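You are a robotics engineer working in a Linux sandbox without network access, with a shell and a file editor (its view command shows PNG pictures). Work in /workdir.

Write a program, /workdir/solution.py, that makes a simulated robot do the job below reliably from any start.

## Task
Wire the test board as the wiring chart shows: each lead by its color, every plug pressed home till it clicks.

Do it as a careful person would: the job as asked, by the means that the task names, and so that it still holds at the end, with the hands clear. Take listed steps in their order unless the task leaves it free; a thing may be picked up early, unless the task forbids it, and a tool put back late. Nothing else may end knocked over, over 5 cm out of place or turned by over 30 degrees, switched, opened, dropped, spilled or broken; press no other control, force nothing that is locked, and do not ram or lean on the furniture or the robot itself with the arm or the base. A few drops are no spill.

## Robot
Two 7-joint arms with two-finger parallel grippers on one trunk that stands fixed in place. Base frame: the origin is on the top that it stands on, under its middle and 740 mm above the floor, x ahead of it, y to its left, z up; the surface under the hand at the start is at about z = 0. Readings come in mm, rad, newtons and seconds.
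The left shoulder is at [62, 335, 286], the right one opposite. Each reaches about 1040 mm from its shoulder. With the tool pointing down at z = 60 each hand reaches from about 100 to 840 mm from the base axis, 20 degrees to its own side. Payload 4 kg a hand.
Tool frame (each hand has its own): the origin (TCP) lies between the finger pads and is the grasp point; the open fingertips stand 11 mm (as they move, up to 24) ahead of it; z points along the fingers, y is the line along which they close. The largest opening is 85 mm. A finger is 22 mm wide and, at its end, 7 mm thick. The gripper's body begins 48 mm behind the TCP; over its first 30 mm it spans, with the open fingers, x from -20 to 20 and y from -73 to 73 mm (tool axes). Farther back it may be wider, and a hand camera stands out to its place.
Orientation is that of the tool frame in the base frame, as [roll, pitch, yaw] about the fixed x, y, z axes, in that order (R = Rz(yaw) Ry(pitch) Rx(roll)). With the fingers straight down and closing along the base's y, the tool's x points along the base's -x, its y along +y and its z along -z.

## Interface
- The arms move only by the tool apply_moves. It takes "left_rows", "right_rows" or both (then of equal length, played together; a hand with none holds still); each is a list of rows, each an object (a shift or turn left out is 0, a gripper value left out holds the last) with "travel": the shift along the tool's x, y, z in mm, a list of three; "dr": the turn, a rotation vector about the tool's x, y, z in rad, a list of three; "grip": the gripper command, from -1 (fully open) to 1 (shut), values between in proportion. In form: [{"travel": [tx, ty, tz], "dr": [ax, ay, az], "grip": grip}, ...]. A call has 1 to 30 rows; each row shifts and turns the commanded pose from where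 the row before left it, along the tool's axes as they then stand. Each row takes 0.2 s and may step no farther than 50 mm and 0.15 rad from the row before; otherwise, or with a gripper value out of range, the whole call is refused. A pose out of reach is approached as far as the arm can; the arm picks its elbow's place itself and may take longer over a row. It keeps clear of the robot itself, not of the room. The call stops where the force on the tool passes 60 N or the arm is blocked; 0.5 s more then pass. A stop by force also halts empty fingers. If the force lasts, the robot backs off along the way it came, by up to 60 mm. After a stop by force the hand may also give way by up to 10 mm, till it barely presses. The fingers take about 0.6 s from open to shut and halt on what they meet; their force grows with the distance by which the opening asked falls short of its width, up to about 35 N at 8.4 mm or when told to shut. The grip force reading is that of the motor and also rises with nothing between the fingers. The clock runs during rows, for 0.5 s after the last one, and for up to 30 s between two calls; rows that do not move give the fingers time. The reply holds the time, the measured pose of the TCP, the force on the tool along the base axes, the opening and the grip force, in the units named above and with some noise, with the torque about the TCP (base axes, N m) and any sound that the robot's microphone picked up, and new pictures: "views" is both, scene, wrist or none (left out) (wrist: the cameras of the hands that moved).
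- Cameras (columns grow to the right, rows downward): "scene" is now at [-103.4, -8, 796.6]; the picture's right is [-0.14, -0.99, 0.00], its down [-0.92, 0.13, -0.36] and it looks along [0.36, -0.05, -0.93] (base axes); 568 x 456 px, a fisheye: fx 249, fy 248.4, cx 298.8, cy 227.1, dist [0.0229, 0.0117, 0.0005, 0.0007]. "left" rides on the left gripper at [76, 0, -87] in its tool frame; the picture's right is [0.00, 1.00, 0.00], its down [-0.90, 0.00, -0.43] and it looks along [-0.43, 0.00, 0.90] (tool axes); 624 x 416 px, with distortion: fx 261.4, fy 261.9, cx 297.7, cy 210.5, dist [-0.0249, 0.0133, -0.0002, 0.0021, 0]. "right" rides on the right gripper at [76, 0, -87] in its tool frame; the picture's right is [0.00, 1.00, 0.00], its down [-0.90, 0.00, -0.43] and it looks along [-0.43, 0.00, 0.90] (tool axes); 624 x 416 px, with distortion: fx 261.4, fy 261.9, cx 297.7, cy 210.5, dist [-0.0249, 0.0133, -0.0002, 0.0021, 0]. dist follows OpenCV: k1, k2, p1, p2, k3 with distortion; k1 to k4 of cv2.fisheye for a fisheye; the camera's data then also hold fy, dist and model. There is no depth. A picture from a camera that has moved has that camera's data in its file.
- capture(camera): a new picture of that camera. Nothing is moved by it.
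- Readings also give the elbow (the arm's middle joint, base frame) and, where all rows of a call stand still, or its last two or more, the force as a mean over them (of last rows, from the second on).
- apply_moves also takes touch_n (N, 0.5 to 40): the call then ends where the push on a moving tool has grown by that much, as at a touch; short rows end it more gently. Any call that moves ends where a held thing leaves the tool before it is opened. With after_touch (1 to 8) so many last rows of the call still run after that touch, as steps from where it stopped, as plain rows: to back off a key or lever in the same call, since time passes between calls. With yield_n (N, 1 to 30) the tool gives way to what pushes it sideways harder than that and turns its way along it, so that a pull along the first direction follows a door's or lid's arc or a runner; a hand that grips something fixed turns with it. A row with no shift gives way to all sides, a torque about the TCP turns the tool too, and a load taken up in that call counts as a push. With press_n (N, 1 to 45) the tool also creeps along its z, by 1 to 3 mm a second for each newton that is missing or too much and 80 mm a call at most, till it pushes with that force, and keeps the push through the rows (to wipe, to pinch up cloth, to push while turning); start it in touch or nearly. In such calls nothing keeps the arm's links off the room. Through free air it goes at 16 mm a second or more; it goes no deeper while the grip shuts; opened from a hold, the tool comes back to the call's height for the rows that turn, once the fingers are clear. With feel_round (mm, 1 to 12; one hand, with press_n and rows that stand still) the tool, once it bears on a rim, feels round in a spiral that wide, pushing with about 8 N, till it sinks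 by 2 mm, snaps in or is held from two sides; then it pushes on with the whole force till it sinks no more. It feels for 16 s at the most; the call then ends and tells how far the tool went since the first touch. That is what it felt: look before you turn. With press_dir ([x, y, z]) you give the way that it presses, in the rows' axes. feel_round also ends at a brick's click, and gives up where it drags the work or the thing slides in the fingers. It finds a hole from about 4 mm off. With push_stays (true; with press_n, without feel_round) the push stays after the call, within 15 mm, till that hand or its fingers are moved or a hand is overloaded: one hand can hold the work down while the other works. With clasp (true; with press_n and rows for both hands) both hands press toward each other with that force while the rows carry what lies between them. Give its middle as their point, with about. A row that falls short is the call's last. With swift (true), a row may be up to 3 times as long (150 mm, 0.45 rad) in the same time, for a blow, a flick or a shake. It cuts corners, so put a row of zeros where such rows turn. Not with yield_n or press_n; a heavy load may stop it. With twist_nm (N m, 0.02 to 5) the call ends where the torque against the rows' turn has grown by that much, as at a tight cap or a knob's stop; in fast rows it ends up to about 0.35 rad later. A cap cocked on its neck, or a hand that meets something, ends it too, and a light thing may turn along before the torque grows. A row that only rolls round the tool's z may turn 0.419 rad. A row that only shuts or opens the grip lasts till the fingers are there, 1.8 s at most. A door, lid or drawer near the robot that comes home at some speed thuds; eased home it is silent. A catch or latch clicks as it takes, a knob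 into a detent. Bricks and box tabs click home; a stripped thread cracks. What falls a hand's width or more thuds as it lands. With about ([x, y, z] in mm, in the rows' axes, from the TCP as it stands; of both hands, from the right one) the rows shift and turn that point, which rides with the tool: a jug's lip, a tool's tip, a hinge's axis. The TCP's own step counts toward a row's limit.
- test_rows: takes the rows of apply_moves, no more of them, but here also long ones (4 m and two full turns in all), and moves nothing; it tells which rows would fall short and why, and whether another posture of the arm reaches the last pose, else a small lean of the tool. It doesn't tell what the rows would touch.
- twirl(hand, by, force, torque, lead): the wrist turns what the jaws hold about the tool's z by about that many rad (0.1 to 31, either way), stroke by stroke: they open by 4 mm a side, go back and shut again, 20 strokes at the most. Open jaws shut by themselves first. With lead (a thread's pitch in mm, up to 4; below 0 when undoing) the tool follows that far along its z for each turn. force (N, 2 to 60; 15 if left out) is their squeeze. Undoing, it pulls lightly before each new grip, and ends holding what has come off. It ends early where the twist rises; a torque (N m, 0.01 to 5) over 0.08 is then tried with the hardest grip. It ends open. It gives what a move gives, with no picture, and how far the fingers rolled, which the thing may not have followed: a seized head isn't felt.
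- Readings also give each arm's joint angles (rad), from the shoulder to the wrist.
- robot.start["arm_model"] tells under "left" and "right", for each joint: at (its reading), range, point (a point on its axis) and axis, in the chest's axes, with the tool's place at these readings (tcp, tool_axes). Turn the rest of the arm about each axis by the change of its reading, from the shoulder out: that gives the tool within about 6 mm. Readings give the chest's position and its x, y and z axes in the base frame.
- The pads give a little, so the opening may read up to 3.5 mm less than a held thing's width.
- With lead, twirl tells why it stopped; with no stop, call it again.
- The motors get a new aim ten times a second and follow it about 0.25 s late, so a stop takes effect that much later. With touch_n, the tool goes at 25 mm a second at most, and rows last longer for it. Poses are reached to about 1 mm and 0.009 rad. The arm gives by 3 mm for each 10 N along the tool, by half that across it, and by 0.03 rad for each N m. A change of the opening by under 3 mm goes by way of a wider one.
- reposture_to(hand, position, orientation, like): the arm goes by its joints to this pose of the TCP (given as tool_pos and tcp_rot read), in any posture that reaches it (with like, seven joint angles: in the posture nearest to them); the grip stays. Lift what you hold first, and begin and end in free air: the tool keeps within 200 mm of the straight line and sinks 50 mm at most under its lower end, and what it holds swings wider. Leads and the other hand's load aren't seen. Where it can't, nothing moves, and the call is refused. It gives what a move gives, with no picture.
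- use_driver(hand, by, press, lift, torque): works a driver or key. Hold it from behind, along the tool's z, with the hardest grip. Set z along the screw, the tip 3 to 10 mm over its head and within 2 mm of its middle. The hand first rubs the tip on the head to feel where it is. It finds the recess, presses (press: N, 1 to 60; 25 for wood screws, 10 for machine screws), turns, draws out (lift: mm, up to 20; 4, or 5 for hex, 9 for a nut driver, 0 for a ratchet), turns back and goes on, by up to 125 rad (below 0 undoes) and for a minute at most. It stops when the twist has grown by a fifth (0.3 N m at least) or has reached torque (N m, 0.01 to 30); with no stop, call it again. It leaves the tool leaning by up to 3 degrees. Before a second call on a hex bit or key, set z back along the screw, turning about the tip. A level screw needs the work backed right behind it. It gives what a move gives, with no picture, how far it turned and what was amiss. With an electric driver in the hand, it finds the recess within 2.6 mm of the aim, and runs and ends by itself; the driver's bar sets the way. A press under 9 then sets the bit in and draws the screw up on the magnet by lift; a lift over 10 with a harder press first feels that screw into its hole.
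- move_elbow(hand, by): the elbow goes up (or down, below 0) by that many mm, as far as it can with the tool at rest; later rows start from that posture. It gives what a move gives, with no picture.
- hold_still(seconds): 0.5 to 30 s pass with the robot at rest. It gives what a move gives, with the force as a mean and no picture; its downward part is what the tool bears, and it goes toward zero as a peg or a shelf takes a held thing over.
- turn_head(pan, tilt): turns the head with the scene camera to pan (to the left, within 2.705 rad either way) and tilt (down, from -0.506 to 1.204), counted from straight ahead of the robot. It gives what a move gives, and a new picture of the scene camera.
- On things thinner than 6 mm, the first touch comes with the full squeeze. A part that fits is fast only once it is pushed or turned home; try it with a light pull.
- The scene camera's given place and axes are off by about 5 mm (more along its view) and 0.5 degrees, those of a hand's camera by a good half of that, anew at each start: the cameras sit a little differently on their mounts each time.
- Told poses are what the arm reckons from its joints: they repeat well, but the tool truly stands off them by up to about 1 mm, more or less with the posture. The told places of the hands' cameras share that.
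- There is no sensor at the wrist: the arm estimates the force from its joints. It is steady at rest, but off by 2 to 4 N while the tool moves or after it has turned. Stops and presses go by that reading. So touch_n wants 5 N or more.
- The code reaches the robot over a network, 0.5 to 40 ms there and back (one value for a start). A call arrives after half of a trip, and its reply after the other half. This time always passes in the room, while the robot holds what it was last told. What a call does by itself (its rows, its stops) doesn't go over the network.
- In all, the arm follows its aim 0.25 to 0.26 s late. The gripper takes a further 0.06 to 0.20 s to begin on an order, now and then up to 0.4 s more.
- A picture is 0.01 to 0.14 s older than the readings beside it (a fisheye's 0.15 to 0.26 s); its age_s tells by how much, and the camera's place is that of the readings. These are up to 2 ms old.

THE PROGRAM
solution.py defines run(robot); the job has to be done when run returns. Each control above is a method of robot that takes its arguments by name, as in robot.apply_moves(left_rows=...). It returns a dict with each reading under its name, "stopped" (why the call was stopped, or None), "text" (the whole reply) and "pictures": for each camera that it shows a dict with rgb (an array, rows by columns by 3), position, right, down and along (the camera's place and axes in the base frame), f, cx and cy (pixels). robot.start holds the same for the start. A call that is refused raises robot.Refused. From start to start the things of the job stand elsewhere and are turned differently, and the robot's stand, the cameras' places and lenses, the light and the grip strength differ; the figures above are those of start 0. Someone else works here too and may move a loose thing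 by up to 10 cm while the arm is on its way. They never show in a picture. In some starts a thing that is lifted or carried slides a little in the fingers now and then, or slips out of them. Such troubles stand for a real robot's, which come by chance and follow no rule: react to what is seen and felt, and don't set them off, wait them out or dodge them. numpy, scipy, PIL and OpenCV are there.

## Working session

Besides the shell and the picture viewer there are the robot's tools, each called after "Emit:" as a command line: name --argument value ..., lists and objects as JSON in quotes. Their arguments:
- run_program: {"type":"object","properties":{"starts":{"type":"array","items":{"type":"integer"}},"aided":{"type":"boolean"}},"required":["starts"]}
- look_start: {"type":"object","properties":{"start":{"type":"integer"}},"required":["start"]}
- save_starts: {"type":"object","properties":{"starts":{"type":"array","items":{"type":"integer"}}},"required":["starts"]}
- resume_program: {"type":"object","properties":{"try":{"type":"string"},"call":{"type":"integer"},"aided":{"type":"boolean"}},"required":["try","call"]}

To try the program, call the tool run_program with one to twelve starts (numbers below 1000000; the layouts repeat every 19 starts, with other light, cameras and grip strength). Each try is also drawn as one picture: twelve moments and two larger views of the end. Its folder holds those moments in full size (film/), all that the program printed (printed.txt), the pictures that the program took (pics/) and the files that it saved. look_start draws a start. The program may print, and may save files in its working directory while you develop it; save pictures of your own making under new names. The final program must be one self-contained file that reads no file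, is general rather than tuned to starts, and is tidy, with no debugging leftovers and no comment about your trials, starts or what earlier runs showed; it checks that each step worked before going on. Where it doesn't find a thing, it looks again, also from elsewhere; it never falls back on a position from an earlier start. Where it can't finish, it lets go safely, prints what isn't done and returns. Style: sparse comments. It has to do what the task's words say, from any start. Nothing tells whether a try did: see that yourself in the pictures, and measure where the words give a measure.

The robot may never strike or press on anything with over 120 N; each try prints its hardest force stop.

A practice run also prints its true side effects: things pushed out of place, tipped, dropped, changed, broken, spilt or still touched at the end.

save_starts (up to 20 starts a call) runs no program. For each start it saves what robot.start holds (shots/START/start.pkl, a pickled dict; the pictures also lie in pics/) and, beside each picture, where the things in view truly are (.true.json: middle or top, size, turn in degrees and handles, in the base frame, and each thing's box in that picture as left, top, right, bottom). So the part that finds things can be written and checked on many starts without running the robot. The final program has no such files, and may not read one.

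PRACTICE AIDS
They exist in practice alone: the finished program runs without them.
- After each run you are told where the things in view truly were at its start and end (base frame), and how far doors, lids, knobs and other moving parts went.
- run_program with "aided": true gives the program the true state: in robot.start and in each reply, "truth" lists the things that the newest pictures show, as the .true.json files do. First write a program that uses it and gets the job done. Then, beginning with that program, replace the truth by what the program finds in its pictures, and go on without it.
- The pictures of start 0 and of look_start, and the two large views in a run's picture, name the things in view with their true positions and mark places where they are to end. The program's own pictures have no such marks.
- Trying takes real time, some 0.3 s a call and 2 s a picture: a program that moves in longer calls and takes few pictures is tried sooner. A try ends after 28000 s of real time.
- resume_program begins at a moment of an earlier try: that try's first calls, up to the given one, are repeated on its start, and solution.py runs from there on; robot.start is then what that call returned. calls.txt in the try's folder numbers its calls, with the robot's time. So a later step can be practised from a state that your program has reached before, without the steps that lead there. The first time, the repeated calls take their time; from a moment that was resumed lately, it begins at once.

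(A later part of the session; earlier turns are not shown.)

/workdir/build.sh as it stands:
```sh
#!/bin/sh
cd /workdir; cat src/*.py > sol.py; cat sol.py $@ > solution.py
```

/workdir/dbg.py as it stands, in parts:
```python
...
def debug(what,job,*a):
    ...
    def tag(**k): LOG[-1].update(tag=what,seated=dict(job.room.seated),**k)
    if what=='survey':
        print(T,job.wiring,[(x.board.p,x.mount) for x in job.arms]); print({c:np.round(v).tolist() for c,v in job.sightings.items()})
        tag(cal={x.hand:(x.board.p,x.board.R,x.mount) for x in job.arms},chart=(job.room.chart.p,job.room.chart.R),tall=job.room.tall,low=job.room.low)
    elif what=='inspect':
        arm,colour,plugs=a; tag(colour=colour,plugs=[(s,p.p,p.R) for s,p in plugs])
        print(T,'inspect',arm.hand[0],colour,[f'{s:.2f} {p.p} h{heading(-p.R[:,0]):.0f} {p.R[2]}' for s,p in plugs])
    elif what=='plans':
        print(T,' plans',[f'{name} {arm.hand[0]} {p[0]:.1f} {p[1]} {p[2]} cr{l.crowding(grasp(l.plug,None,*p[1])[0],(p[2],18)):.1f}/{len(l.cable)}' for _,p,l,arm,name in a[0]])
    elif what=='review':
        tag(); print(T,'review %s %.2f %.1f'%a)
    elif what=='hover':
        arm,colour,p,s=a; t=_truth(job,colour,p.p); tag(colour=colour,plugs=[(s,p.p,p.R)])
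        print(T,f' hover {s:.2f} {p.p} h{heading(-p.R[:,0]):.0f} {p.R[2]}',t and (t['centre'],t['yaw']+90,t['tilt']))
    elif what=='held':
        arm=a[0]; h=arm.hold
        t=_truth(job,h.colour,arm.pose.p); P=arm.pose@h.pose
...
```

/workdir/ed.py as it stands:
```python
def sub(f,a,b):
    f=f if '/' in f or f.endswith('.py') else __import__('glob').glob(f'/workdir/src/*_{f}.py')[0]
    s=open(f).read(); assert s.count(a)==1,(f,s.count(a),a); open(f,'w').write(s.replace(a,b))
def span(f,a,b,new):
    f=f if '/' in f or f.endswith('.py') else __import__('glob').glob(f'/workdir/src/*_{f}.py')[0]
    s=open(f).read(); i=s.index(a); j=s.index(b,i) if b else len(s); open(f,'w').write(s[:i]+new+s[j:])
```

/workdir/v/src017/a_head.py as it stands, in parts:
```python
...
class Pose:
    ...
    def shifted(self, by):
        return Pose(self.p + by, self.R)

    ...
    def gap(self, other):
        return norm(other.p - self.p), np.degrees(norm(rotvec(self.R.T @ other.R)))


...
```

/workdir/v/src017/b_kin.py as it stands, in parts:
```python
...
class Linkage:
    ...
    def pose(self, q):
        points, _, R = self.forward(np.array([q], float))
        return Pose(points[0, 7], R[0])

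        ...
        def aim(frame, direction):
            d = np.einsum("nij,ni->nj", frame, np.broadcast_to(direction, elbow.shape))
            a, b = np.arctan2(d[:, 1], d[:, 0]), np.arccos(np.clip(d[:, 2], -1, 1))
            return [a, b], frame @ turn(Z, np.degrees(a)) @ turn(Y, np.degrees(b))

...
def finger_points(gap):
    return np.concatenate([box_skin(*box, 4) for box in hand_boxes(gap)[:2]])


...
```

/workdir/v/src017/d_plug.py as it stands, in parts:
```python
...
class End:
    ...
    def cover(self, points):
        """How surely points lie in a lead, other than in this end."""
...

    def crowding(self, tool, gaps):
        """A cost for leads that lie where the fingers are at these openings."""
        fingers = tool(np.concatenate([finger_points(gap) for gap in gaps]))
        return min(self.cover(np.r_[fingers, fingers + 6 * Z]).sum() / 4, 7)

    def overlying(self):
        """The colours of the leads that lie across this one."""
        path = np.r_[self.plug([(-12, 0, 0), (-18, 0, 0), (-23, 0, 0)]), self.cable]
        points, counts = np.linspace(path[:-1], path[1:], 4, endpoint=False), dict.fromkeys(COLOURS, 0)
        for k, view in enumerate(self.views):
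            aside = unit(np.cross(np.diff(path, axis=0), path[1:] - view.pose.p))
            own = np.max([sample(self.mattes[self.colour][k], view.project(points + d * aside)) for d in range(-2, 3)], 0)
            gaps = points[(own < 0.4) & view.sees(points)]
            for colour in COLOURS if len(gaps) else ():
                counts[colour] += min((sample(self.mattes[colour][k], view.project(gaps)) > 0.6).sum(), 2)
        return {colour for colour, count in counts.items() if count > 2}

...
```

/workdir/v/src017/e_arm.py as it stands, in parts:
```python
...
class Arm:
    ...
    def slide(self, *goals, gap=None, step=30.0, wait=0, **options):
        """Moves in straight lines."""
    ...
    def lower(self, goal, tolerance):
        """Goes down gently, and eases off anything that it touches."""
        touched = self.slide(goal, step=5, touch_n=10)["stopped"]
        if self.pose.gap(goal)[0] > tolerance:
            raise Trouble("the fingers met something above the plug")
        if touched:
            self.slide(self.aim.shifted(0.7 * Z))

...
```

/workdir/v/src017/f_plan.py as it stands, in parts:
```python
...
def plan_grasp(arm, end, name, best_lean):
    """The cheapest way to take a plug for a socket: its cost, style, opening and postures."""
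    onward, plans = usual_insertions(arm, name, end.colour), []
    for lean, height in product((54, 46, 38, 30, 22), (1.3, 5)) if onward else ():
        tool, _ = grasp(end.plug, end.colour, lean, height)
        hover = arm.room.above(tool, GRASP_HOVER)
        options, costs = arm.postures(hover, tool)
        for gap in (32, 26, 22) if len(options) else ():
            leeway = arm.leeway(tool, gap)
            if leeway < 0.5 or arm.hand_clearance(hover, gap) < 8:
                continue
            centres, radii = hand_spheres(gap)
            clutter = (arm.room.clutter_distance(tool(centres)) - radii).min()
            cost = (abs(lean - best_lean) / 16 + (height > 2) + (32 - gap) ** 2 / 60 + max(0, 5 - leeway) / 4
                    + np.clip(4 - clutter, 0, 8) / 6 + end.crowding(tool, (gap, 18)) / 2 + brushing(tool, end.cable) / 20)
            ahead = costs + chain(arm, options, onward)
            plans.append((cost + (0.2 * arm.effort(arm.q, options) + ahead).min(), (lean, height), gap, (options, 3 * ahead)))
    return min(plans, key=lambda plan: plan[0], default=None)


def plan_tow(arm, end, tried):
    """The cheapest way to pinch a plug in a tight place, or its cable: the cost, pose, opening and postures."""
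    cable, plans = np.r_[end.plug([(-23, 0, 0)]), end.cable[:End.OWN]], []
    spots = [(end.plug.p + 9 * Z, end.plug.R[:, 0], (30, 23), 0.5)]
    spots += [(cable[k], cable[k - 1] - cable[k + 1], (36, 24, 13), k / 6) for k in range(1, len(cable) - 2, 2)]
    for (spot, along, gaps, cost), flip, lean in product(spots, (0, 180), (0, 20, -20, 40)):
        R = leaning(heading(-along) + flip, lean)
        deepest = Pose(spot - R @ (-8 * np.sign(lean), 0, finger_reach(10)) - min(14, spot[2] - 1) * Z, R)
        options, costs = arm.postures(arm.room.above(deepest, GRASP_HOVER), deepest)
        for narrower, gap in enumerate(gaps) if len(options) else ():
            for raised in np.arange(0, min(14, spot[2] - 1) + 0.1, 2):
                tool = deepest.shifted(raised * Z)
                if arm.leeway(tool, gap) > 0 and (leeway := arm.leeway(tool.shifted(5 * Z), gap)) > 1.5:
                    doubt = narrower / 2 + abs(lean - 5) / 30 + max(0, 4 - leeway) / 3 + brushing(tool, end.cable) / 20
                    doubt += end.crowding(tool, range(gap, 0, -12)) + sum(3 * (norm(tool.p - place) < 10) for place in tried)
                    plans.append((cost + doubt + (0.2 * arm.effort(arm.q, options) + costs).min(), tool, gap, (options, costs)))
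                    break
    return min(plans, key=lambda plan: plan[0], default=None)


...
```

```bash
cd /workdir && python3 - <<'EOF'
from ed import *
span('plug','    def crowding(self, tool, gaps):','    def overlying','''    def crowding(self, tool, gaps):
        """A cost for leads that lie where the fingers are at these openings; a cable flat on the ground counts less."""
        fingers = tool(np.concatenate([finger_points(gap) for gap in gaps]))
        fingers = np.r_[fingers, fingers + 3 * Z]
        return 2.2 * np.log1p(self.cover(fingers) @ np.where(fingers[:, 2] > self.plug.p[2], 1, 0.4) / 20)

''')
sub('plan','end.crowding(tool, (gap, 18)) / 2 + brushing','end.crowding(tool, (gap + 5, 18)) + brushing')
sub('plan','(32 - gap) ** 2 / 60','(32 - gap) ** 2 / 110')
sub('plan','doubt += end.crowding(tool, range(gap, 0, -12))','doubt += 1.5 * end.crowding(tool, range(gap + 3, 0, -12))')
sub('arm','''        """Goes down gently, and eases off anything that it touches."""
        touched = self.slide(goal, step=5, touch_n=10)["stopped"]
''','''        """Goes down gently, once more with a narrower opening if a finger lands on something, and eases off what it touches."""
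        touched = self.slide(goal, step=5, touch_n=10)["stopped"]
        if self.pose.gap(goal)[0] > tolerance:
            self.slide(self.aim.shifted(3 * Z))
            self.slide(gap=min(self.gap, 19.5), wait=2)
            touched = self.slide(goal, step=3, touch_n=10)["stopped"]
            debug("narrowed", self, self.pose.p - goal.p)
''')
sub('dbg.py','(p[2],18)','(p[2]+5,18)')
EOF
./build.sh dbg.py; sed -i 's/(p\[2\],18)/(p[2]+5,18)/' t16.py; python3 t16.py 017_start2 017_start9 014_start1 014_start8 2>&1 | cut -c1-220
```

```text
4_start1 307 yellow 2 ['/30 7.6 38 32 cr4.0', '/30 8.3 38 32 cr4.6', 'TOW 2.0 [-22.9  -0.5   1.1] g13 [ 0.3  0.  -0.9] cr0.0 2s', 'TOW 2.5 [-48.5  -0.6   5.7] g36 [ 0.  0. -1.] cr0.6 1s']
4_start1 322 yellow 2 ['/28 7.6 38 26 cr3.8', '/30 7.7 38 32 cr4.2', 'TOW 1.8 [-48.9  -5.6   7.3] g36 [ 0.  0. -1.] cr0.0 1s', 'TOW 2.1 [-22.8  -0.4   1.5] g13 [-0.3  0.  -0.9] cr0.0 2s']
4_start1 442 yellow 2 ['/30 4.5 38 26 cr0.7', 'b/30 6.5 38 26 cr2.9']
4_start14 94 red 1 ['/30 2.0 46 32 cr0.1']
4_start14 698 red 1 ['/30 6.0 30 32 cr0.0']
4_start8 58 red 2 ['/30 4.1 46 32 cr1.2', '/30 4.5 46 32 cr1.7']
4_start8 94 red 1 ['/30 3.1 46 32 cr1.4']
4_start8 247 white 1 ['/30 4.5 46 32 cr3.0']
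4_start8 289 yellow 2 ['/30 3.4 46 32 cr0.4', '/30 3.1 46 32 cr0.2']
7_start21 57 red 2 ['/30 2.5 46 32 cr0.1', '/30 2.2 46 32 cr0.2']
7_start21 183 blue 1 ['/30 9.3 22 32 cr4.0', 'TOW 1.9 [-38.8   3.9  -1.5] g13 [ 0.  0. -1.] cr0.0 2s']
7_start21 316 white 1 ['/26 5.4 46 32 cr3.5']
7_start21 362 white 1 ['/30 6.5 46 26 cr4.2', 'TOW 1.7 [-46.8   1.5  -0.2] g36 [ 0.3  0.  -0.9] cr0.0 1s']
7_start21 546 green 2 ['/30 7.4 46 32 cr4.4', '/30 7.8 38 32 cr4.3', 'TOW 1.3 [-22.9  -0.4   0.7] g36 [ 0.3  0.  -0.9] cr0.1 1s', 'TOW 2.1 [-22.9  -0.    0. ] g13 [ 0.3  0.  -0.9] cr0.0 1s']
7_start21 563 green 2 ['/30 6.7 46 26 cr3.7', '/30 6.0 38 22 cr1.9', 'TOW 1.5 [-34.9   0.5   0.8] g36 [ 0.3  0.  -0.9] cr0.0 1s', 'TOW 2.6 [-23.   -0.4   1.2] g13 [ 0.3  0.  -0.9] cr0.0 1s']
7_start24 57 red 2 ['/30 2.5 38 32 cr0.3', '/30 2.5 38 32 cr0.1']
7_start24 263 white 1 ['/30 3.2 46 32 cr1.5']
7_start24 307 yellow 2 ['/30 4.2 38 32 cr0.0', '/30 4.5 38 32 cr0.0']
7_start24 432 green 1 ['/30 -', 'TOW 1.2 [-0.6 -1.6  5. ] g30 [ 0.  0. -1.] cr0.0 3s']
7_start26 100 red 1 ['/27 3.1 46 32 cr0.4']
7_start26 444 green 1 ['/30 -', 'TOW 1.2 [-35.   -0.    0.8] g36 [-0.3  0.  -0.9] cr0.0 1s']
7_start9 100 red 1 ['/30 -', 'TOW 2.7 [-59.1  -0.9   4.2] g36 [ 0.6  0.  -0.8] cr0.0 0s']
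7_start9 200 blue 1 ['/23 10.1 38 32 cr5.7', 'TOW 8.1 [-37.6  -1.1   3.3] g36 [ 0.6  0.  -0.8] cr3.3 1s']
7_start9 273 blue 1 ['/30 9.8 46 32 cr6.3', 'TOW 6.8 [-59.   -0.3   1.1] g13 [ 0.3  0.  -0.9] cr2.7 1s']
7_start9 358 blue 1 ['/30 4.8 38 32 cr1.6']
7_start9 438 white 1 ['/29 5.1 38 26 cr1.4']
7_start9 563 green 2 ['/30 -', '/30 5.0 38 32 cr0.6']
7_start9 605 green 1 ['/30 -', 'TOW 1.0 [ 1.2 -0.   7.2] g30 [ 0.  0. -1.] cr0.0 1s']
7_start9 627 green 1 ['/30 -', 'TOW 0.5 [-29.    0.   -1.5] g36 [ 0.  0. -1.] cr0.0 1s']
```

Emit:
run_program --starts '[20,22,25,27,29,31,33,28,19,23,44,45]' --aided true

```text
start 20: the program ran to its end; ended at 1718 s after 865 calls; force stops 0; side effects: none; picture: runs/018_start20/film.png
truly, at the start (base frame, mm): red lead middle [469.0, -347.0, 3.0]; red plug middle [357.0, -324.0, 7.0], turned -91.0 degrees; red plug middle [357.0, -366.0, 7.0], turned -91.0 degrees; yellow lead middle [281.0, 112.0, 36.0]; yellow plug middle [189.0, 182.0, 7.0], turned -116.0 degrees; yellow plug middle [205.0, 154.0, 7.0], turned -121.0 degrees; green lead middle [303.0, -240.0, 3.0]; green plug middle [192.0, -217.0, 7.0], turned -60.0 degrees; green plug middle [213.0, -253.0, 7.0], turned -60.0 degrees; blue lead middle [280.0, 256.0, 3.0]; blue plug middle [198.0, 337.0, 7.0], turned -124.0 degrees; blue plug middle [175.0, 302.0, 7.0], turned -124.0 degrees; white lead middle [479.0, -429.0, 3.0]; white plug middle [364.0, -424.0, 7.0], turned -82.0 degrees; white plug middle [370.0, -466.0, 7.0], turned -82.0 degrees; wiring chart middle [608.0, -5.0, 133.0], turned -94.0 degrees
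truly, at the end (base frame, mm): red lead middle [420.0, -57.0, 71.0]; red plug middle [325.0, -84.0, 55.0], turned -89.0 degrees; red plug middle [432.0, -59.0, 57.0], turned 91.0 degrees; yellow lead middle [345.0, 77.0, 97.0]; yellow plug middle [303.0, 9.0, 53.0], turned -90.0 degrees; yellow plug middle [315.0, 117.0, 56.0], turned 91.0 degrees; green lead middle [298.0, -77.0, 83.0]; green plug middle [302.0, -22.0, 53.0], turned 90.0 degrees; green plug middle [315.0, -183.0, 56.0], turned 91.0 degrees; blue lead middle [349.0, 136.0, 73.0]; blue plug middle [355.0, 41.0, 53.0], turned -90.0 degrees; white lead middle [421.0, -98.0, 134.0]; white plug middle [420.0, -170.0, 49.0], turned -89.0 degrees; white plug middle [355.0, -52.0, 53.0], turned -89.0 degrees; green gear middle [240.0, 550.0, 6.0], turned 46.0 degrees; brass pinion middle [320.0, 560.0, 12.0], turned 29.0 degrees
TTERY 0.62 1.8
[1708 #861] review POWER 0.89 1.5
[1708 #861] review LEFT MOTOR 0.86 2.0
[1708 #861] review PORT 2 0.85 2.0
[1708 #861] review PORT 3 0.84 2.2
[1708 #861] review RIGHT MOTOR 0.64 5.7
[1708 #861] review PORT 5 0.81 0.3
[1708 #861] review INTAKE MOTOR 0.56 5.0
[1708 #861] review BUMP SWITCH 0.81 -0.5
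[1708 #861] review PORT 8 0.68 -2.0
All leads are wired as the chart shows.
[1717 #864] END 10 cpu 154 ['snap', 'snap', 'snap', 'snap', 'snap', 'snap', 'snap', 'snap', 'snap', 'snap']

start 22: the program ran to its end; ended at 1622 s after 834 calls; force stops 0; side effects: none; picture: runs/018_start22/film.png
truly, at the start (base frame, mm): red lead middle [284.0, -265.0, 3.0]; red plug middle [178.0, -226.0, 7.0], turned -100.0 degrees; red plug middle [171.0, -267.0, 7.0], turned -100.0 degrees; yellow lead middle [303.0, 198.0, 12.0]; yellow plug middle [197.0, 167.0, 7.0], turned -66.0 degrees; yellow plug middle [214.0, 129.0, 7.0], turned -65.0 degrees; green lead middle [286.0, -209.0, 15.0]; green plug middle [207.0, -131.0, 7.0], turned -84.0 degrees; green plug middle [212.0, -173.0, 7.0], turned -83.0 degrees; blue lead middle [362.0, 266.0, 3.0]; blue plug middle [261.0, 322.0, 7.0], turned -109.0 degrees; blue plug middle [248.0, 282.0, 7.0], turned -109.0 degrees; white lead middle [237.0, -455.0, 3.0]; white plug middle [161.0, -369.0, 7.0], turned -128.0 degrees; wiring chart middle [606.0, 21.0, 133.0], turned -91.0 degrees
truly, at the end (base frame, mm): red lead middle [375.0, -9.0, 86.0]; red plug middle [324.0, -84.0, 55.0], turned -120.0 degrees; red plug middle [432.0, -58.0, 57.0], turned 1.0 degrees; yellow lead middle [323.0, 91.0, 118.0]; yellow plug middle [315.0, 117.0, 56.0], turned -90.0 degrees; yellow plug middle [302.0, 9.0, 53.0], turned 90.0 degrees; green lead middle [277.0, -89.0, 51.0]; green plug middle [302.0, -22.0, 53.0], turned 90.0 degrees; green plug middle [315.0, -183.0, 56.0], turned 91.0 degrees; blue lead middle [434.0, 50.0, 84.0]; blue plug middle [355.0, 40.0, 53.0], turned -90.0 degrees; white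 lead middle [336.0, -132.0, 70.0]; white plug middle [420.0, -170.0, 49.0], turned 90.0 degrees; white plug middle [355.0, -52.0, 53.0], turned -90.0 degrees; green gear middle [240.0, 550.0, 6.0], turned 46.0 degrees; brass pinion middle [320.0, 560.0, 12.0], turned 29.0 degrees
0
[1611 #829] review POWER 0.62 0.3
[1611 #829] review PORT 2 0.84 1.5
[1611 #829] review LEFT MOTOR 0.82 2.5
[1611 #829] review RIGHT MOTOR 0.77 3.6
[1611 #829] review PORT 3 0.81 1.8
[1611 #829] review PORT 5 0.76 1.8
[1611 #829] review INTAKE MOTOR 0.76 2.0
[1611 #829] review PORT 8 0.65 0.8
[1611 #829] review BUMP SWITCH 0.74 0.5
All leads are wired as the chart shows.
[1621 #833] END 10 cpu 132 ['snap', 'snap', 'snap', 'pop', 'snap', 'snap', 'snap', 'snap', 'snap', 'snap', 'snap', 'snap']

start 25: the program ran to its end; ended at 1164 s after 608 calls; force stops 0; side effects: none; picture: runs/018_start25/film.png
truly, at the start (base frame, mm): red lead middle [349.0, -417.0, 3.0]; red plug middle [238.0, -395.0, 7.0], turned -91.0 degrees; red plug middle [237.0, -437.0, 7.0], turned -91.0 degrees; yellow lead middle [339.0, 167.0, 3.0]; yellow plug middle [230.0, 198.0, 7.0], turned -98.0 degrees; yellow plug middle [224.0, 157.0, 7.0], turned -98.0 degrees; green lead middle [148.0, -285.0, 3.0]; green plug middle [125.0, -171.0, 7.0], turned -128.0 degrees; green plug middle [99.0, -204.0, 7.0], turned -128.0 degrees; blue lead middle [155.0, 201.0, 3.0]; blue plug middle [57.0, 201.0, 7.0], turned -105.0 degrees; blue plug middle [46.0, 161.0, 7.0], turned -105.0 degrees; white lead middle [189.0, -462.0, 3.0]; wiring chart middle [517.0, -125.0, 133.0], turned -90.0 degrees
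truly, at the end (base frame, mm): red lead middle [314.0, -130.0, 60.0]; red plug middle [225.0, -134.0, 55.0], turned -150.0 degrees; red plug middle [331.0, -106.0, 58.0], turned 176.0 degrees; yellow lead middle [246.0, -9.0, 91.0]; yellow plug middle [215.0, 67.0, 56.0], turned -90.0 degrees; yellow plug middle [202.0, -40.0, 53.0], turned -90.0 degrees; green lead middle [250.0, -136.0, 78.0]; green plug middle [215.0, -233.0, 56.0], turned 87.0 degrees; green plug middle [202.0, -72.0, 53.0], turned -90.0 degrees; blue lead middle [257.0, 43.0, 69.0]; blue plug middle [320.0, 67.0, 56.0], turned -90.0 degrees; blue plug middle [255.0, -10.0, 53.0], turned 90.0 degrees; white lead middle [286.0, -117.0, 65.0]; white plug middle [255.0, -103.0, 53.0], turned 89.0 degrees; white plug middle [321.0, -220.0, 49.0], turned 90.0 degrees; black pinion middle [220.0, 450.0, 6.0], turned 80.0 degrees
BATTERY 0.66 1.7
[1153 #603] review POWER 0.93 0.1
[1153 #603] review PORT 2 0.94 1.5
[1153 #603] review LEFT MOTOR 0.93 1.5
[1153 #603] review RIGHT MOTOR 0.80 3.2
[1153 #603] review PORT 3 0.81 3.2
[1153 #603] review PORT 5 0.47 1.4
[1153 #603] review INTAKE MOTOR 0.91 0.4
[1153 #603] review PORT 8 0.45 1.5
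[1153 #603] review BUMP SWITCH 0.50 -0.1
All leads are wired as the chart shows.
[1163 #607] END 10 cpu 94 ['snap', 'snap', 'snap', 'snap', 'snap', 'snap', 'snap', 'snap', 'snap', 'snap']

start 27: the program ran to its end; ended at 4028 s after 1810 calls; force stops 0; side effects: none; picture: runs/018_start27/film.png
truly, at the start (base frame, mm): red lead middle [449.0, -268.0, 3.0]; red plug middle [336.0, -256.0, 7.0], turned -86.0 degrees; red plug middle [339.0, -298.0, 7.0], turned -86.0 degrees; yellow lead middle [234.0, 291.0, 3.0]; yellow plug middle [134.0, 256.0, 7.0], turned -77.0 degrees; yellow plug middle [143.0, 215.0, 7.0], turned -77.0 degrees; green lead middle [306.0, -234.0, 3.0]; green plug middle [222.0, -155.0, 7.0], turned -123.0 degrees; green plug middle [199.0, -190.0, 7.0], turned -123.0 degrees; blue lead middle [256.0, 462.0, 3.0]; white lead middle [315.0, -308.0, 3.0]; white plug middle [219.0, -258.0, 7.0], turned -65.0 degrees; white plug middle [237.0, -296.0, 7.0], turned -65.0 degrees; wiring chart middle [614.0, 118.0, 133.0], turned -90.0 degrees
truly, at the end (base frame, mm): red lead middle [378.0, 95.0, 91.0]; red plug middle [324.0, 16.0, 54.0], turned -90.0 degrees; red plug middle [432.0, 42.0, 57.0], turned 31.0 degrees; yellow lead middle [368.0, 160.0, 108.0]; yellow plug middle [302.0, 109.0, 53.0], turned -90.0 degrees; yellow plug middle [315.0, 217.0, 56.0], turned 89.0 degrees; green lead middle [308.0, -225.0, 3.0]; green plug middle [218.0, -153.0, 7.0], turned -122.0 degrees; green plug middle [200.0, -190.0, 7.0], turned -121.0 degrees; blue lead middle [338.0, 201.0, 67.0]; blue plug middle [355.0, 140.0, 53.0], turned -90.0 degrees; blue plug middle [420.0, 217.0, 56.0], turned 90.0 degrees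; white lead middle [315.0, -308.0, 3.0]; white plug middle [219.0, -258.0, 7.0], turned -65.0 degrees; white plug middle [237.0, -296.0, 7.0], turned -65.0 degrees; green gear middle [240.0, 650.0, 6.0], turned 46.0 degrees
] inspect l green []
[4000 #1798]  plans []
The green lead: no hand can get at its plug.
[4019 #1806] review POWER 0.92 0.7
[4019 #1806] review BATTERY 0.89 0.1
[4019 #1806] review PORT 2 0.93 1.5
[4019 #1806] review LEFT MOTOR 0.91 1.0
[4019 #1806] review INTAKE MOTOR 0.79 2.6
[4019 #1806] review PORT 5 0.66 -1.2
Not done: green plug in RIGHT MOTOR, green plug in PORT 3, white plug in BUMP SWITCH, white plug in PORT 8
[4027 #1809] END 6 cpu 539 ['snap', 'snap', 'snap', 'snap', 'snap', 'snap']

start 29: the program ran to its end; ended at 22 s after 11 calls; force stops 0; side effects: none; picture: runs/018_start29/film.png
truly, at the start (base frame, mm): red lead middle [449.0, -257.0, 3.0]; red plug middle [336.0, -253.0, 7.0], turned -81.0 degrees; red plug middle [342.0, -294.0, 7.0], turned -81.0 degrees; yellow lead middle [263.0, 305.0, 3.0]; yellow plug middle [163.0, 339.0, 7.0], turned -116.0 degrees; yellow plug middle [145.0, 301.0, 7.0], turned -116.0 degrees; green lead middle [463.0, -141.0, 3.0]; green plug middle [345.0, -145.0, 7.0], turned -60.0 degrees; green plug middle [366.0, -182.0, 7.0], turned -60.0 degrees; blue lead middle [427.0, 482.0, 3.0]; blue plug middle [315.0, 459.0, 7.0], turned -68.0 degrees; blue plug middle [331.0, 420.0, 7.0], turned -68.0 degrees; white lead middle [247.0, -256.0, 3.0]; white plug middle [137.0, -217.0, 7.0], turned -89.0 degrees; white plug middle [138.0, -259.0, 7.0], turned -89.0 degrees; wiring chart middle [587.0, 156.0, 133.0], turned -94.0 degrees
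truly, at the end (base frame, mm): red lead middle [449.0, -257.0, 3.0]; yellow lead middle [263.0, 305.0, 3.0]; yellow plug middle [163.0, 339.0, 7.0], turned -116.0 degrees; yellow plug middle [145.0, 301.0, 7.0], turned -116.0 degrees; green lead middle [463.0, -141.0, 3.0]; green plug middle [345.0, -145.0, 7.0], turned -60.0 degrees; green plug middle [366.0, -182.0, 7.0], turned -60.0 degrees; blue lead middle [427.0, 482.0, 3.0]; blue plug middle [315.0, 459.0, 7.0], turned -68.0 degrees; blue plug middle [331.0, 420.0, 7.0], turned -68.0 degrees; white lead middle [247.0, -256.0, 3.0]; white plug middle [137.0, -217.0, 7.0], turned -89.0 degrees; white plug middle [138.0, -259.0, 7.0], turned -89.0 degrees; green gear middle [240.0, 650.0, 6.0], turned 46.0 degrees; red gear middle [240.0, 555.0, 6.0], turned 97.0 degrees; brass pinion middle [320.0, 660.0, 12.0], turned 29.0 degrees
Stopped: the board and its chart aren't to be seen.
Not done: no lead is wired
[20 #10] END 0 cpu 4 []

start 31: the program ran to its end; ended at 1566 s after 814 calls; force stops 0; side effects: none; picture: runs/018_start31/film.png
truly, at the start (base frame, mm): red lead middle [291.0, -208.0, 3.0]; red plug middle [177.0, -206.0, 7.0], turned -80.0 degrees; red plug middle [184.0, -248.0, 7.0], turned -80.0 degrees; yellow lead middle [237.0, 213.0, 13.0]; yellow plug middle [161.0, 286.0, 7.0], turned -119.0 degrees; yellow plug middle [141.0, 249.0, 7.0], turned -119.0 degrees; green lead middle [514.0, -171.0, 3.0]; green plug middle [401.0, -151.0, 7.0], turned -90.0 degrees; green plug middle [401.0, -193.0, 7.0], turned -90.0 degrees; blue lead middle [359.0, 356.0, 3.0]; blue plug middle [244.0, 352.0, 7.0], turned -78.0 degrees; blue plug middle [253.0,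 311.0, 7.0], turned -78.0 degrees; white lead middle [326.0, -357.0, 3.0]; white plug middle [224.0, -304.0, 7.0], turned -107.0 degrees; white plug middle [212.0, -344.0, 7.0], turned -107.0 degrees; wiring chart middle [598.0, 129.0, 133.0], turned -95.0 degrees
truly, at the end (base frame, mm): red lead middle [418.0, 36.0, 67.0]; red plug middle [325.0, 16.0, 55.0], turned -150.0 degrees; red plug middle [431.0, 43.0, 58.0], turned 120.0 degrees; yellow lead middle [325.0, 208.0, 82.0]; yellow plug middle [315.0, 217.0, 56.0], turned 90.0 degrees; yellow plug middle [302.0, 109.0, 53.0], turned 91.0 degrees; green lead middle [345.0, 5.0, 93.0]; green plug middle [302.0, 79.0, 53.0], turned 89.0 degrees; green plug middle [315.0, -83.0, 56.0], turned -90.0 degrees; blue lead middle [422.0, 158.0, 107.0]; blue plug middle [420.0, 217.0, 56.0], turned 90.0 degrees; blue plug middle [355.0, 141.0, 54.0], turned -90.0 degrees; white lead middle [341.0, -44.0, 70.0]; white plug middle [420.0, -70.0, 49.0], turned 90.0 degrees; white plug middle [355.0, 48.0, 53.0], turned -90.0 degrees; green gear middle [240.0, 650.0, 6.0], turned 46.0 degrees
w BATTERY 0.77 2.2
[1554 #809] review LEFT MOTOR 0.78 2.4
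[1554 #809] review PORT 2 0.87 1.5
[1554 #809] review PORT 3 0.73 0.0
[1554 #809] review RIGHT MOTOR 0.86 1.2
[1554 #809] review INTAKE MOTOR 0.94 1.1
[1554 #809] review PORT 5 0.92 1.2
[1554 #809] review PORT 8 0.78 -1.0
[1554 #809] review BUMP SWITCH 0.71 -0.6
All leads are wired as the chart shows.
[1565 #813] END 10 cpu 142 ['snap', 'snap', 'snap', 'snap', 'snap', 'snap', 'pop', 'snap', 'snap', 'pop', 'snap', 'snap', 'snap', 'snap']

start 33: the program ran to its end; ended at 1018 s after 547 calls; force stops 0; side effects: none; picture: runs/018_start33/film.png
truly, at the start (base frame, mm): red lead middle [495.0, -347.0, 3.0]; red plug middle [380.0, -333.0, 7.0], turned -67.0 degrees; red plug middle [396.0, -371.0, 7.0], turned -67.0 degrees; yellow lead middle [240.0, 295.0, 3.0]; yellow plug middle [135.0, 247.0, 7.0], turned -55.0 degrees; yellow plug middle [159.0, 212.0, 7.0], turned -55.0 degrees; green lead middle [302.0, -252.0, 3.0]; green plug middle [186.0, -241.0, 7.0], turned -79.0 degrees; green plug middle [194.0, -283.0, 7.0], turned -79.0 degrees; blue lead middle [446.0, 356.0, 3.0]; blue plug middle [336.0, 325.0, 7.0], turned -64.0 degrees; blue plug middle [354.0, 287.0, 7.0], turned -64.0 degrees; white lead middle [323.0, -539.0, 3.0]; white plug middle [248.0, -451.0, 7.0], turned -129.0 degrees; white plug middle [222.0, -484.0, 7.0], turned -129.0 degrees; wiring chart middle [592.0, -113.0, 133.0], turned -83.0 degrees
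truly, at the end (base frame, mm): red lead middle [389.0, -10.0, 69.0]; red plug middle [324.0, -83.0, 55.0], turned -90.0 degrees; red plug middle [432.0, -58.0, 57.0], turned 31.0 degrees; yellow lead middle [256.0, 94.0, 92.0]; yellow plug middle [302.0, 9.0, 53.0], turned -90.0 degrees; yellow plug middle [315.0, 117.0, 56.0], turned 89.0 degrees; green lead middle [349.0, -101.0, 107.0]; blue lead middle [382.0, 137.0, 111.0]; blue plug middle [355.0, 40.0, 53.0], turned -90.0 degrees; blue plug middle [420.0, 117.0, 56.0], turned -90.0 degrees; white lead middle [365.0, -155.0, 69.0]; white plug middle [420.0, -170.0, 49.0], turned -90.0 degrees; white plug middle [355.0, -54.0, 54.0], turned -89.0 degrees; green gear middle [240.0, 550.0, 6.0], turned 46.0 degrees; brass pinion middle [320.0, 560.0, 12.0], turned 29.0 degrees; black pinion middle [320.0, 500.0, 6.0], turned 80.0 degrees
OWER 0.73 0.0
[1006 #542] review BATTERY 0.92 -1.7
[1006 #542] review PORT 2 0.84 0.0
[1006 #542] review LEFT MOTOR 0.88 0.6
[1006 #542] review PORT 3 0.73 4.8
[1006 #542] review RIGHT MOTOR 0.95 1.5
[1006 #542] review INTAKE MOTOR 0.94 0.8
[1006 #542] review PORT 5 0.92 0.5
[1006 #542] review BUMP SWITCH 0.36 -1.0
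[1006 #542] review PORT 8 0.87 1.0
All leads are wired as the chart shows.
[1017 #546] END 10 cpu 84 ['snap', 'snap', 'snap', 'snap', 'snap', 'snap', 'snap', 'snap', 'snap', 'snap']

start 28: the program ran to its end; ended at 1119 s after 595 calls; force stops 0; side effects: none; picture: runs/018_start28/film.png
truly, at the start (base frame, mm): red lead middle [229.0, -326.0, 3.0]; red plug middle [131.0, -274.0, 7.0], turned -69.0 degrees; red plug middle [146.0, -314.0, 7.0], turned -69.0 degrees; yellow lead middle [285.0, 174.0, 3.0]; yellow plug middle [171.0, 191.0, 7.0], turned -88.0 degrees; yellow plug middle [172.0, 149.0, 7.0], turned -88.0 degrees; green lead middle [398.0, -299.0, 3.0]; green plug middle [281.0, -288.0, 7.0], turned -76.0 degrees; green plug middle [291.0, -329.0, 7.0], turned -76.0 degrees; blue lead middle [192.0, 159.0, 5.0]; blue plug middle [76.0, 151.0, 7.0], turned -71.0 degrees; blue plug middle [90.0, 111.0, 7.0], turned -71.0 degrees; white lead middle [268.0, -431.0, 3.0]; white plug middle [154.0, -450.0, 7.0], turned -70.0 degrees; white plug middle [169.0, -489.0, 7.0], turned -70.0 degrees; wiring chart middle [524.0, -48.0, 133.0], turned -89.0 degrees
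truly, at the end (base frame, mm): red lead middle [369.0, -90.0, 69.0]; yellow lead middle [281.0, -5.0, 71.0]; green lead middle [267.0, -152.0, 146.0]; green plug middle [252.0, -72.0, 53.0], turned 90.0 degrees; green plug middle [265.0, -233.0, 56.0], turned 90.0 degrees; blue lead middle [379.0, 40.0, 69.0]; white lead middle [281.0, -184.0, 78.0]; white plug middle [370.0, -220.0, 49.0], turned 90.0 degrees; brass pinion middle [270.0, 510.0, 12.0], turned 29.0 degrees; black pinion middle [270.0, 450.0, 6.0], turned 80.0 degrees; red gear middle [190.0, 405.0, 6.0], turned 97.0 degrees; cover plate middle [360.0, 447.0, 20.0], turned -90.0 degrees; lift motor middle [275.0, 380.0, 17.0], turned -86.0 degrees; gearbox leaflet middle [558.0, 700.0, 133.0], turned -90.0 degrees
ER 0.73 -0.8
[1108 #590] review BATTERY 0.94 -0.1
[1108 #590] review PORT 2 0.92 2.1
[1108 #590] review LEFT MOTOR 0.85 0.1
[1108 #590] review RIGHT MOTOR 0.78 2.1
[1108 #590] review PORT 3 0.87 1.5
[1108 #590] review PORT 5 0.89 0.9
[1108 #590] review INTAKE MOTOR 0.91 1.2
[1108 #590] review PORT 8 0.75 -0.8
[1108 #590] review BUMP SWITCH 0.66 -1.0
All leads are wired as the chart shows.
[1118 #594] END 10 cpu 87 ['snap', 'snap', 'snap', 'snap', 'snap', 'snap', 'snap', 'snap', 'snap', 'snap']

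start 19: the program ran to its end; ended at 892 s after 487 calls; force stops 0; side effects: none; picture: runs/018_start19/film.png
truly, at the start (base frame, mm): red lead middle [346.0, -381.0, 3.0]; red plug middle [243.0, -335.0, 7.0], turned -104.0 degrees; red plug middle [233.0, -376.0, 7.0], turned -104.0 degrees; yellow lead middle [353.0, 284.0, 3.0]; yellow plug middle [242.0, 256.0, 7.0], turned -65.0 degrees; yellow plug middle [259.0, 217.0, 7.0], turned -65.0 degrees; green lead middle [245.0, -233.0, 3.0]; green plug middle [161.0, -152.0, 7.0], turned -96.0 degrees; green plug middle [157.0, -194.0, 7.0], turned -96.0 degrees; blue lead middle [240.0, 205.0, 9.0]; blue plug middle [133.0, 246.0, 7.0], turned -99.0 degrees; blue plug middle [127.0, 204.0, 7.0], turned -99.0 degrees; white lead middle [248.0, -389.0, 4.0]; wiring chart middle [612.0, -21.0, 133.0], turned -87.0 degrees
truly, at the end (base frame, mm): red lead middle [405.0, -61.0, 72.0]; red plug middle [324.0, -84.0, 54.0], turned -120.0 degrees; red plug middle [432.0, -58.0, 56.0], turned -180.0 degrees; yellow lead middle [352.0, 67.0, 129.0]; yellow plug middle [302.0, 10.0, 53.0], turned -91.0 degrees; yellow plug middle [315.0, 117.0, 56.0], turned 89.0 degrees; green lead middle [359.0, -82.0, 104.0]; green plug middle [315.0, -183.0, 56.0], turned 90.0 degrees; green plug middle [302.0, -22.0, 53.0], turned 90.0 degrees; blue lead middle [438.0, 59.0, 99.0]; blue plug middle [420.0, 117.0, 56.0], turned -90.0 degrees; blue plug middle [355.0, 40.0, 53.0], turned 89.0 degrees; white lead middle [340.0, -141.0, 69.0]; white plug middle [420.0, -170.0, 49.0], turned 90.0 degrees; white plug middle [355.0, -52.0, 53.0], turned -90.0 degrees; green gear middle [240.0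, 550.0, 6.0], turned 46.0 degrees
eview BATTERY 0.72 -0.5
[882 #483] review POWER 0.82 0.5
[882 #483] review PORT 2 0.89 0.8
[882 #483] review LEFT MOTOR 0.80 -1.2
[882 #483] review PORT 3 0.87 1.0
[882 #483] review RIGHT MOTOR 0.85 1.0
[882 #483] review INTAKE MOTOR 0.81 -0.6
[882 #483] review PORT 5 0.83 0.8
[882 #483] review BUMP SWITCH 0.75 -0.7
[882 #483] review PORT 8 0.77 -0.5
All leads are wired as the chart shows.
[891 #486] END 10 cpu 76 ['snap', 'snap', 'snap', 'snap', 'snap', 'snap', 'snap', 'snap', 'snap', 'snap']

start 23: the program ran to its end; ended at 1654 s after 838 calls; force stops 0; side effects: none; picture: runs/018_start23/film.png
truly, at the start (base frame, mm): red lead middle [274.0, -160.0, 3.0]; red plug middle [158.0, -156.0, 7.0], turned -67.0 degrees; red plug middle [174.0, -194.0, 7.0], turned -67.0 degrees; yellow lead middle [414.0, 317.0, 3.0]; yellow plug middle [301.0, 339.0, 7.0], turned -90.0 degrees; yellow plug middle [301.0, 297.0, 7.0], turned -90.0 degrees; green lead middle [240.0, -137.0, 5.0]; green plug middle [148.0, -68.0, 7.0], turned -113.0 degrees; green plug middle [131.0, -106.0, 7.0], turned -113.0 degrees; blue lead middle [253.0, 349.0, 3.0]; white lead middle [270.0, -377.0, 3.0]; white plug middle [162.0, -337.0, 7.0], turned -100.0 degrees; wiring chart middle [609.0, 88.0, 133.0], turned -86.0 degrees
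truly, at the end (base frame, mm): red lead middle [423.0, 41.0, 65.0]; red plug middle [324.0, 16.0, 55.0], turned -149.0 degrees; red plug middle [432.0, 43.0, 56.0], turned 1.0 degrees; yellow lead middle [331.0, 147.0, 86.0]; yellow plug middle [315.0, 217.0, 56.0], turned -91.0 degrees; yellow plug middle [302.0, 109.0, 53.0], turned 90.0 degrees; green lead middle [245.0, -8.0, 102.0]; green plug middle [315.0, -82.0, 56.0], turned 90.0 degrees; green plug middle [302.0, 78.0, 53.0], turned 90.0 degrees; blue lead middle [423.0, 202.0, 63.0]; blue plug middle [355.0, 141.0, 55.0], turned -90.0 degrees; white lead middle [336.0, -33.0, 68.0]; white plug middle [420.0, -70.0, 49.0], turned 91.0 degrees; white plug middle [354.0, 48.0, 53.0], turned -90.0 degrees; green gear middle [240.0, 650.0, 6.0], turned 46.0 degrees; red gear middle [240.0, 555.0, 6.0], turned 97.0 degrees
1644 #834] review BATTERY 0.80 1.0
[1644 #834] review LEFT MOTOR 0.82 1.1
[1644 #834] review PORT 2 0.79 0.0
[1644 #834] review PORT 3 0.94 0.5
[1644 #834] review RIGHT MOTOR 0.77 0.5
[1644 #834] review PORT 5 0.64 3.0
[1644 #834] review INTAKE MOTOR 0.80 1.0
[1644 #834] review PORT 8 0.64 -1.2
[1644 #834] review BUMP SWITCH 0.78 0.0
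All leads are wired as the chart shows.
[1653 #837] END 10 cpu 143 ['snap', 'snap', 'snap', 'snap', 'snap', 'snap', 'snap', 'snap', 'pop', 'snap', 'snap', 'snap']

start 44: the program ran to its end; ended at 2231 s after 1088 calls; force stops 0; side effects: none; picture: runs/018_start44/film.png
truly, at the start (base frame, mm): red lead middle [349.0, -417.0, 3.0]; red plug middle [238.0, -395.0, 7.0], turned -91.0 degrees; red plug middle [237.0, -437.0, 7.0], turned -91.0 degrees; yellow lead middle [339.0, 166.0, 3.0]; yellow plug middle [230.0, 198.0, 7.0], turned -98.0 degrees; yellow plug middle [224.0, 157.0, 7.0], turned -98.0 degrees; green lead middle [148.0, -285.0, 3.0]; green plug middle [125.0, -171.0, 7.0], turned -128.0 degrees; green plug middle [99.0, -204.0, 7.0], turned -128.0 degrees; blue lead middle [155.0, 201.0, 3.0]; blue plug middle [57.0, 201.0, 7.0], turned -105.0 degrees; blue plug middle [46.0, 161.0, 7.0], turned -105.0 degrees; white lead middle [189.0, -462.0, 3.0]; wiring chart middle [517.0, -125.0, 133.0], turned -90.0 degrees
truly, at the end (base frame, mm): red lead middle [304.0, -172.0, 73.0]; red plug middle [224.0, -134.0, 54.0], turned -180.0 degrees; red plug middle [332.0, -108.0, 56.0], turned -91.0 degrees; yellow lead middle [252.0, -2.0, 70.0]; yellow plug middle [202.0, -40.0, 53.0], turned 90.0 degrees; green lead middle [253.0, -138.0, 76.0]; green plug middle [215.0, -233.0, 56.0], turned 89.0 degrees; green plug middle [202.0, -72.0, 53.0], turned -90.0 degrees; blue lead middle [257.0, 44.0, 70.0]; blue plug middle [320.0, 67.0, 56.0], turned -90.0 degrees; blue plug middle [255.0, -10.0, 53.0], turned 89.0 degrees; white lead middle [312.0, -124.0, 101.0]; white plug middle [255.0, -103.0, 53.0], turned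 -90.0 degrees; white plug middle [320.0, -220.0, 49.0], turned 90.0 degrees; black pinion middle [220.0, 450.0, 6.0], turned 80.0 degrees; cover plate middle [310.0, 447.0, 20.0], turned -90.0 degrees
0.35 0.8
[2218 #1082] review POWER 0.74 1.2
[2218 #1082] review PORT 2 0.71 0.0
[2218 #1082] review LEFT MOTOR 0.87 0.0
[2218 #1082] review RIGHT MOTOR 0.85 1.2
[2218 #1082] review PORT 3 0.94 0.0
[2218 #1082] review PORT 5 0.42 9.1
[2218 #1082] review INTAKE MOTOR 0.88 -1.0
[2218 #1082] review PORT 8 0.78 -0.6
[2218 #1082] review BUMP SWITCH 0.52 2.0
Not done: white plug in BUMP SWITCH
[2230 #1087] END 10 cpu 274 ['snap', 'snap', 'snap', 'snap', 'snap', 'snap', 'snap', 'snap', 'snap', 'snap']

start 45: the program ran to its end; ended at 953 s after 501 calls; force stops 0; side effects: none; picture: runs/018_start45/film.png
truly, at the start (base frame, mm): red lead middle [268.0, -340.0, 3.0]; red plug middle [167.0, -286.0, 7.0], turned -105.0 degrees; red plug middle [155.0, -327.0, 7.0], turned -107.0 degrees; yellow lead middle [234.0, 198.0, 3.0]; yellow plug middle [142.0, 229.0, 7.0], turned -126.0 degrees; yellow plug middle [117.0, 195.0, 7.0], turned -126.0 degrees; green lead middle [366.0, -311.0, 3.0]; green plug middle [268.0, -248.0, 7.0], turned -114.0 degrees; green plug middle [255.0, -288.0, 7.0], turned -112.0 degrees; blue lead middle [391.0, 325.0, 3.0]; blue plug middle [285.0, 370.0, 7.0], turned -103.0 degrees; blue plug middle [276.0, 329.0, 7.0], turned -103.0 degrees; white lead middle [410.0, -393.0, 3.0]; white plug middle [296.0, -411.0, 7.0], turned -70.0 degrees; white plug middle [310.0, -451.0, 7.0], turned -70.0 degrees; wiring chart middle [615.0, -119.0, 133.0], turned -93.0 degrees
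truly, at the end (base frame, mm): red lead middle [414.0, -76.0, 66.0]; red plug middle [324.0, -84.0, 54.0], turned -151.0 degrees; red plug middle [432.0, -58.0, 57.0], turned 121.0 degrees; yellow lead middle [295.0, 43.0, 78.0]; yellow plug middle [314.0, 116.0, 56.0], turned 90.0 degrees; yellow plug middle [302.0, 10.0, 53.0], turned 90.0 degrees; green lead middle [351.0, -109.0, 130.0]; green plug middle [302.0, -22.0, 53.0], turned -90.0 degrees; green plug middle [315.0, -183.0, 56.0], turned 90.0 degrees; blue lead middle [346.0, 126.0, 78.0]; blue plug middle [355.0, 40.0, 53.0], turned -90.0 degrees; blue plug middle [420.0, 117.0, 56.0], turned 90.0 degrees; white lead middle [438.0, -89.0, 105.0]; white plug middle [420.0, -170.0, 49.0], turned -90.0 degrees; white plug middle [355.0, -53.0, 53.0], turned -90.0 degrees; green gear middle [240.0, 550.0, 6.0], turned 46.0 degrees
 review BATTERY 0.62 0.2
[944 #497] review POWER 0.85 0.2
[944 #497] review LEFT MOTOR 0.63 1.5
[944 #497] review PORT 2 0.80 1.5
[944 #497] review RIGHT MOTOR 0.87 0.6
[944 #497] review PORT 3 0.85 1.7
[944 #497] review PORT 5 0.97 0.0
[944 #497] review INTAKE MOTOR 0.94 -0.6
[944 #497] review PORT 8 0.61 -1.5
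[944 #497] review BUMP SWITCH 0.68 -1.0
All leads are wired as the chart shows.
[952 #500] END 10 cpu 76 ['snap', 'snap', 'snap', 'snap', 'snap', 'snap', 'snap', 'snap', 'snap', 'snap']
```

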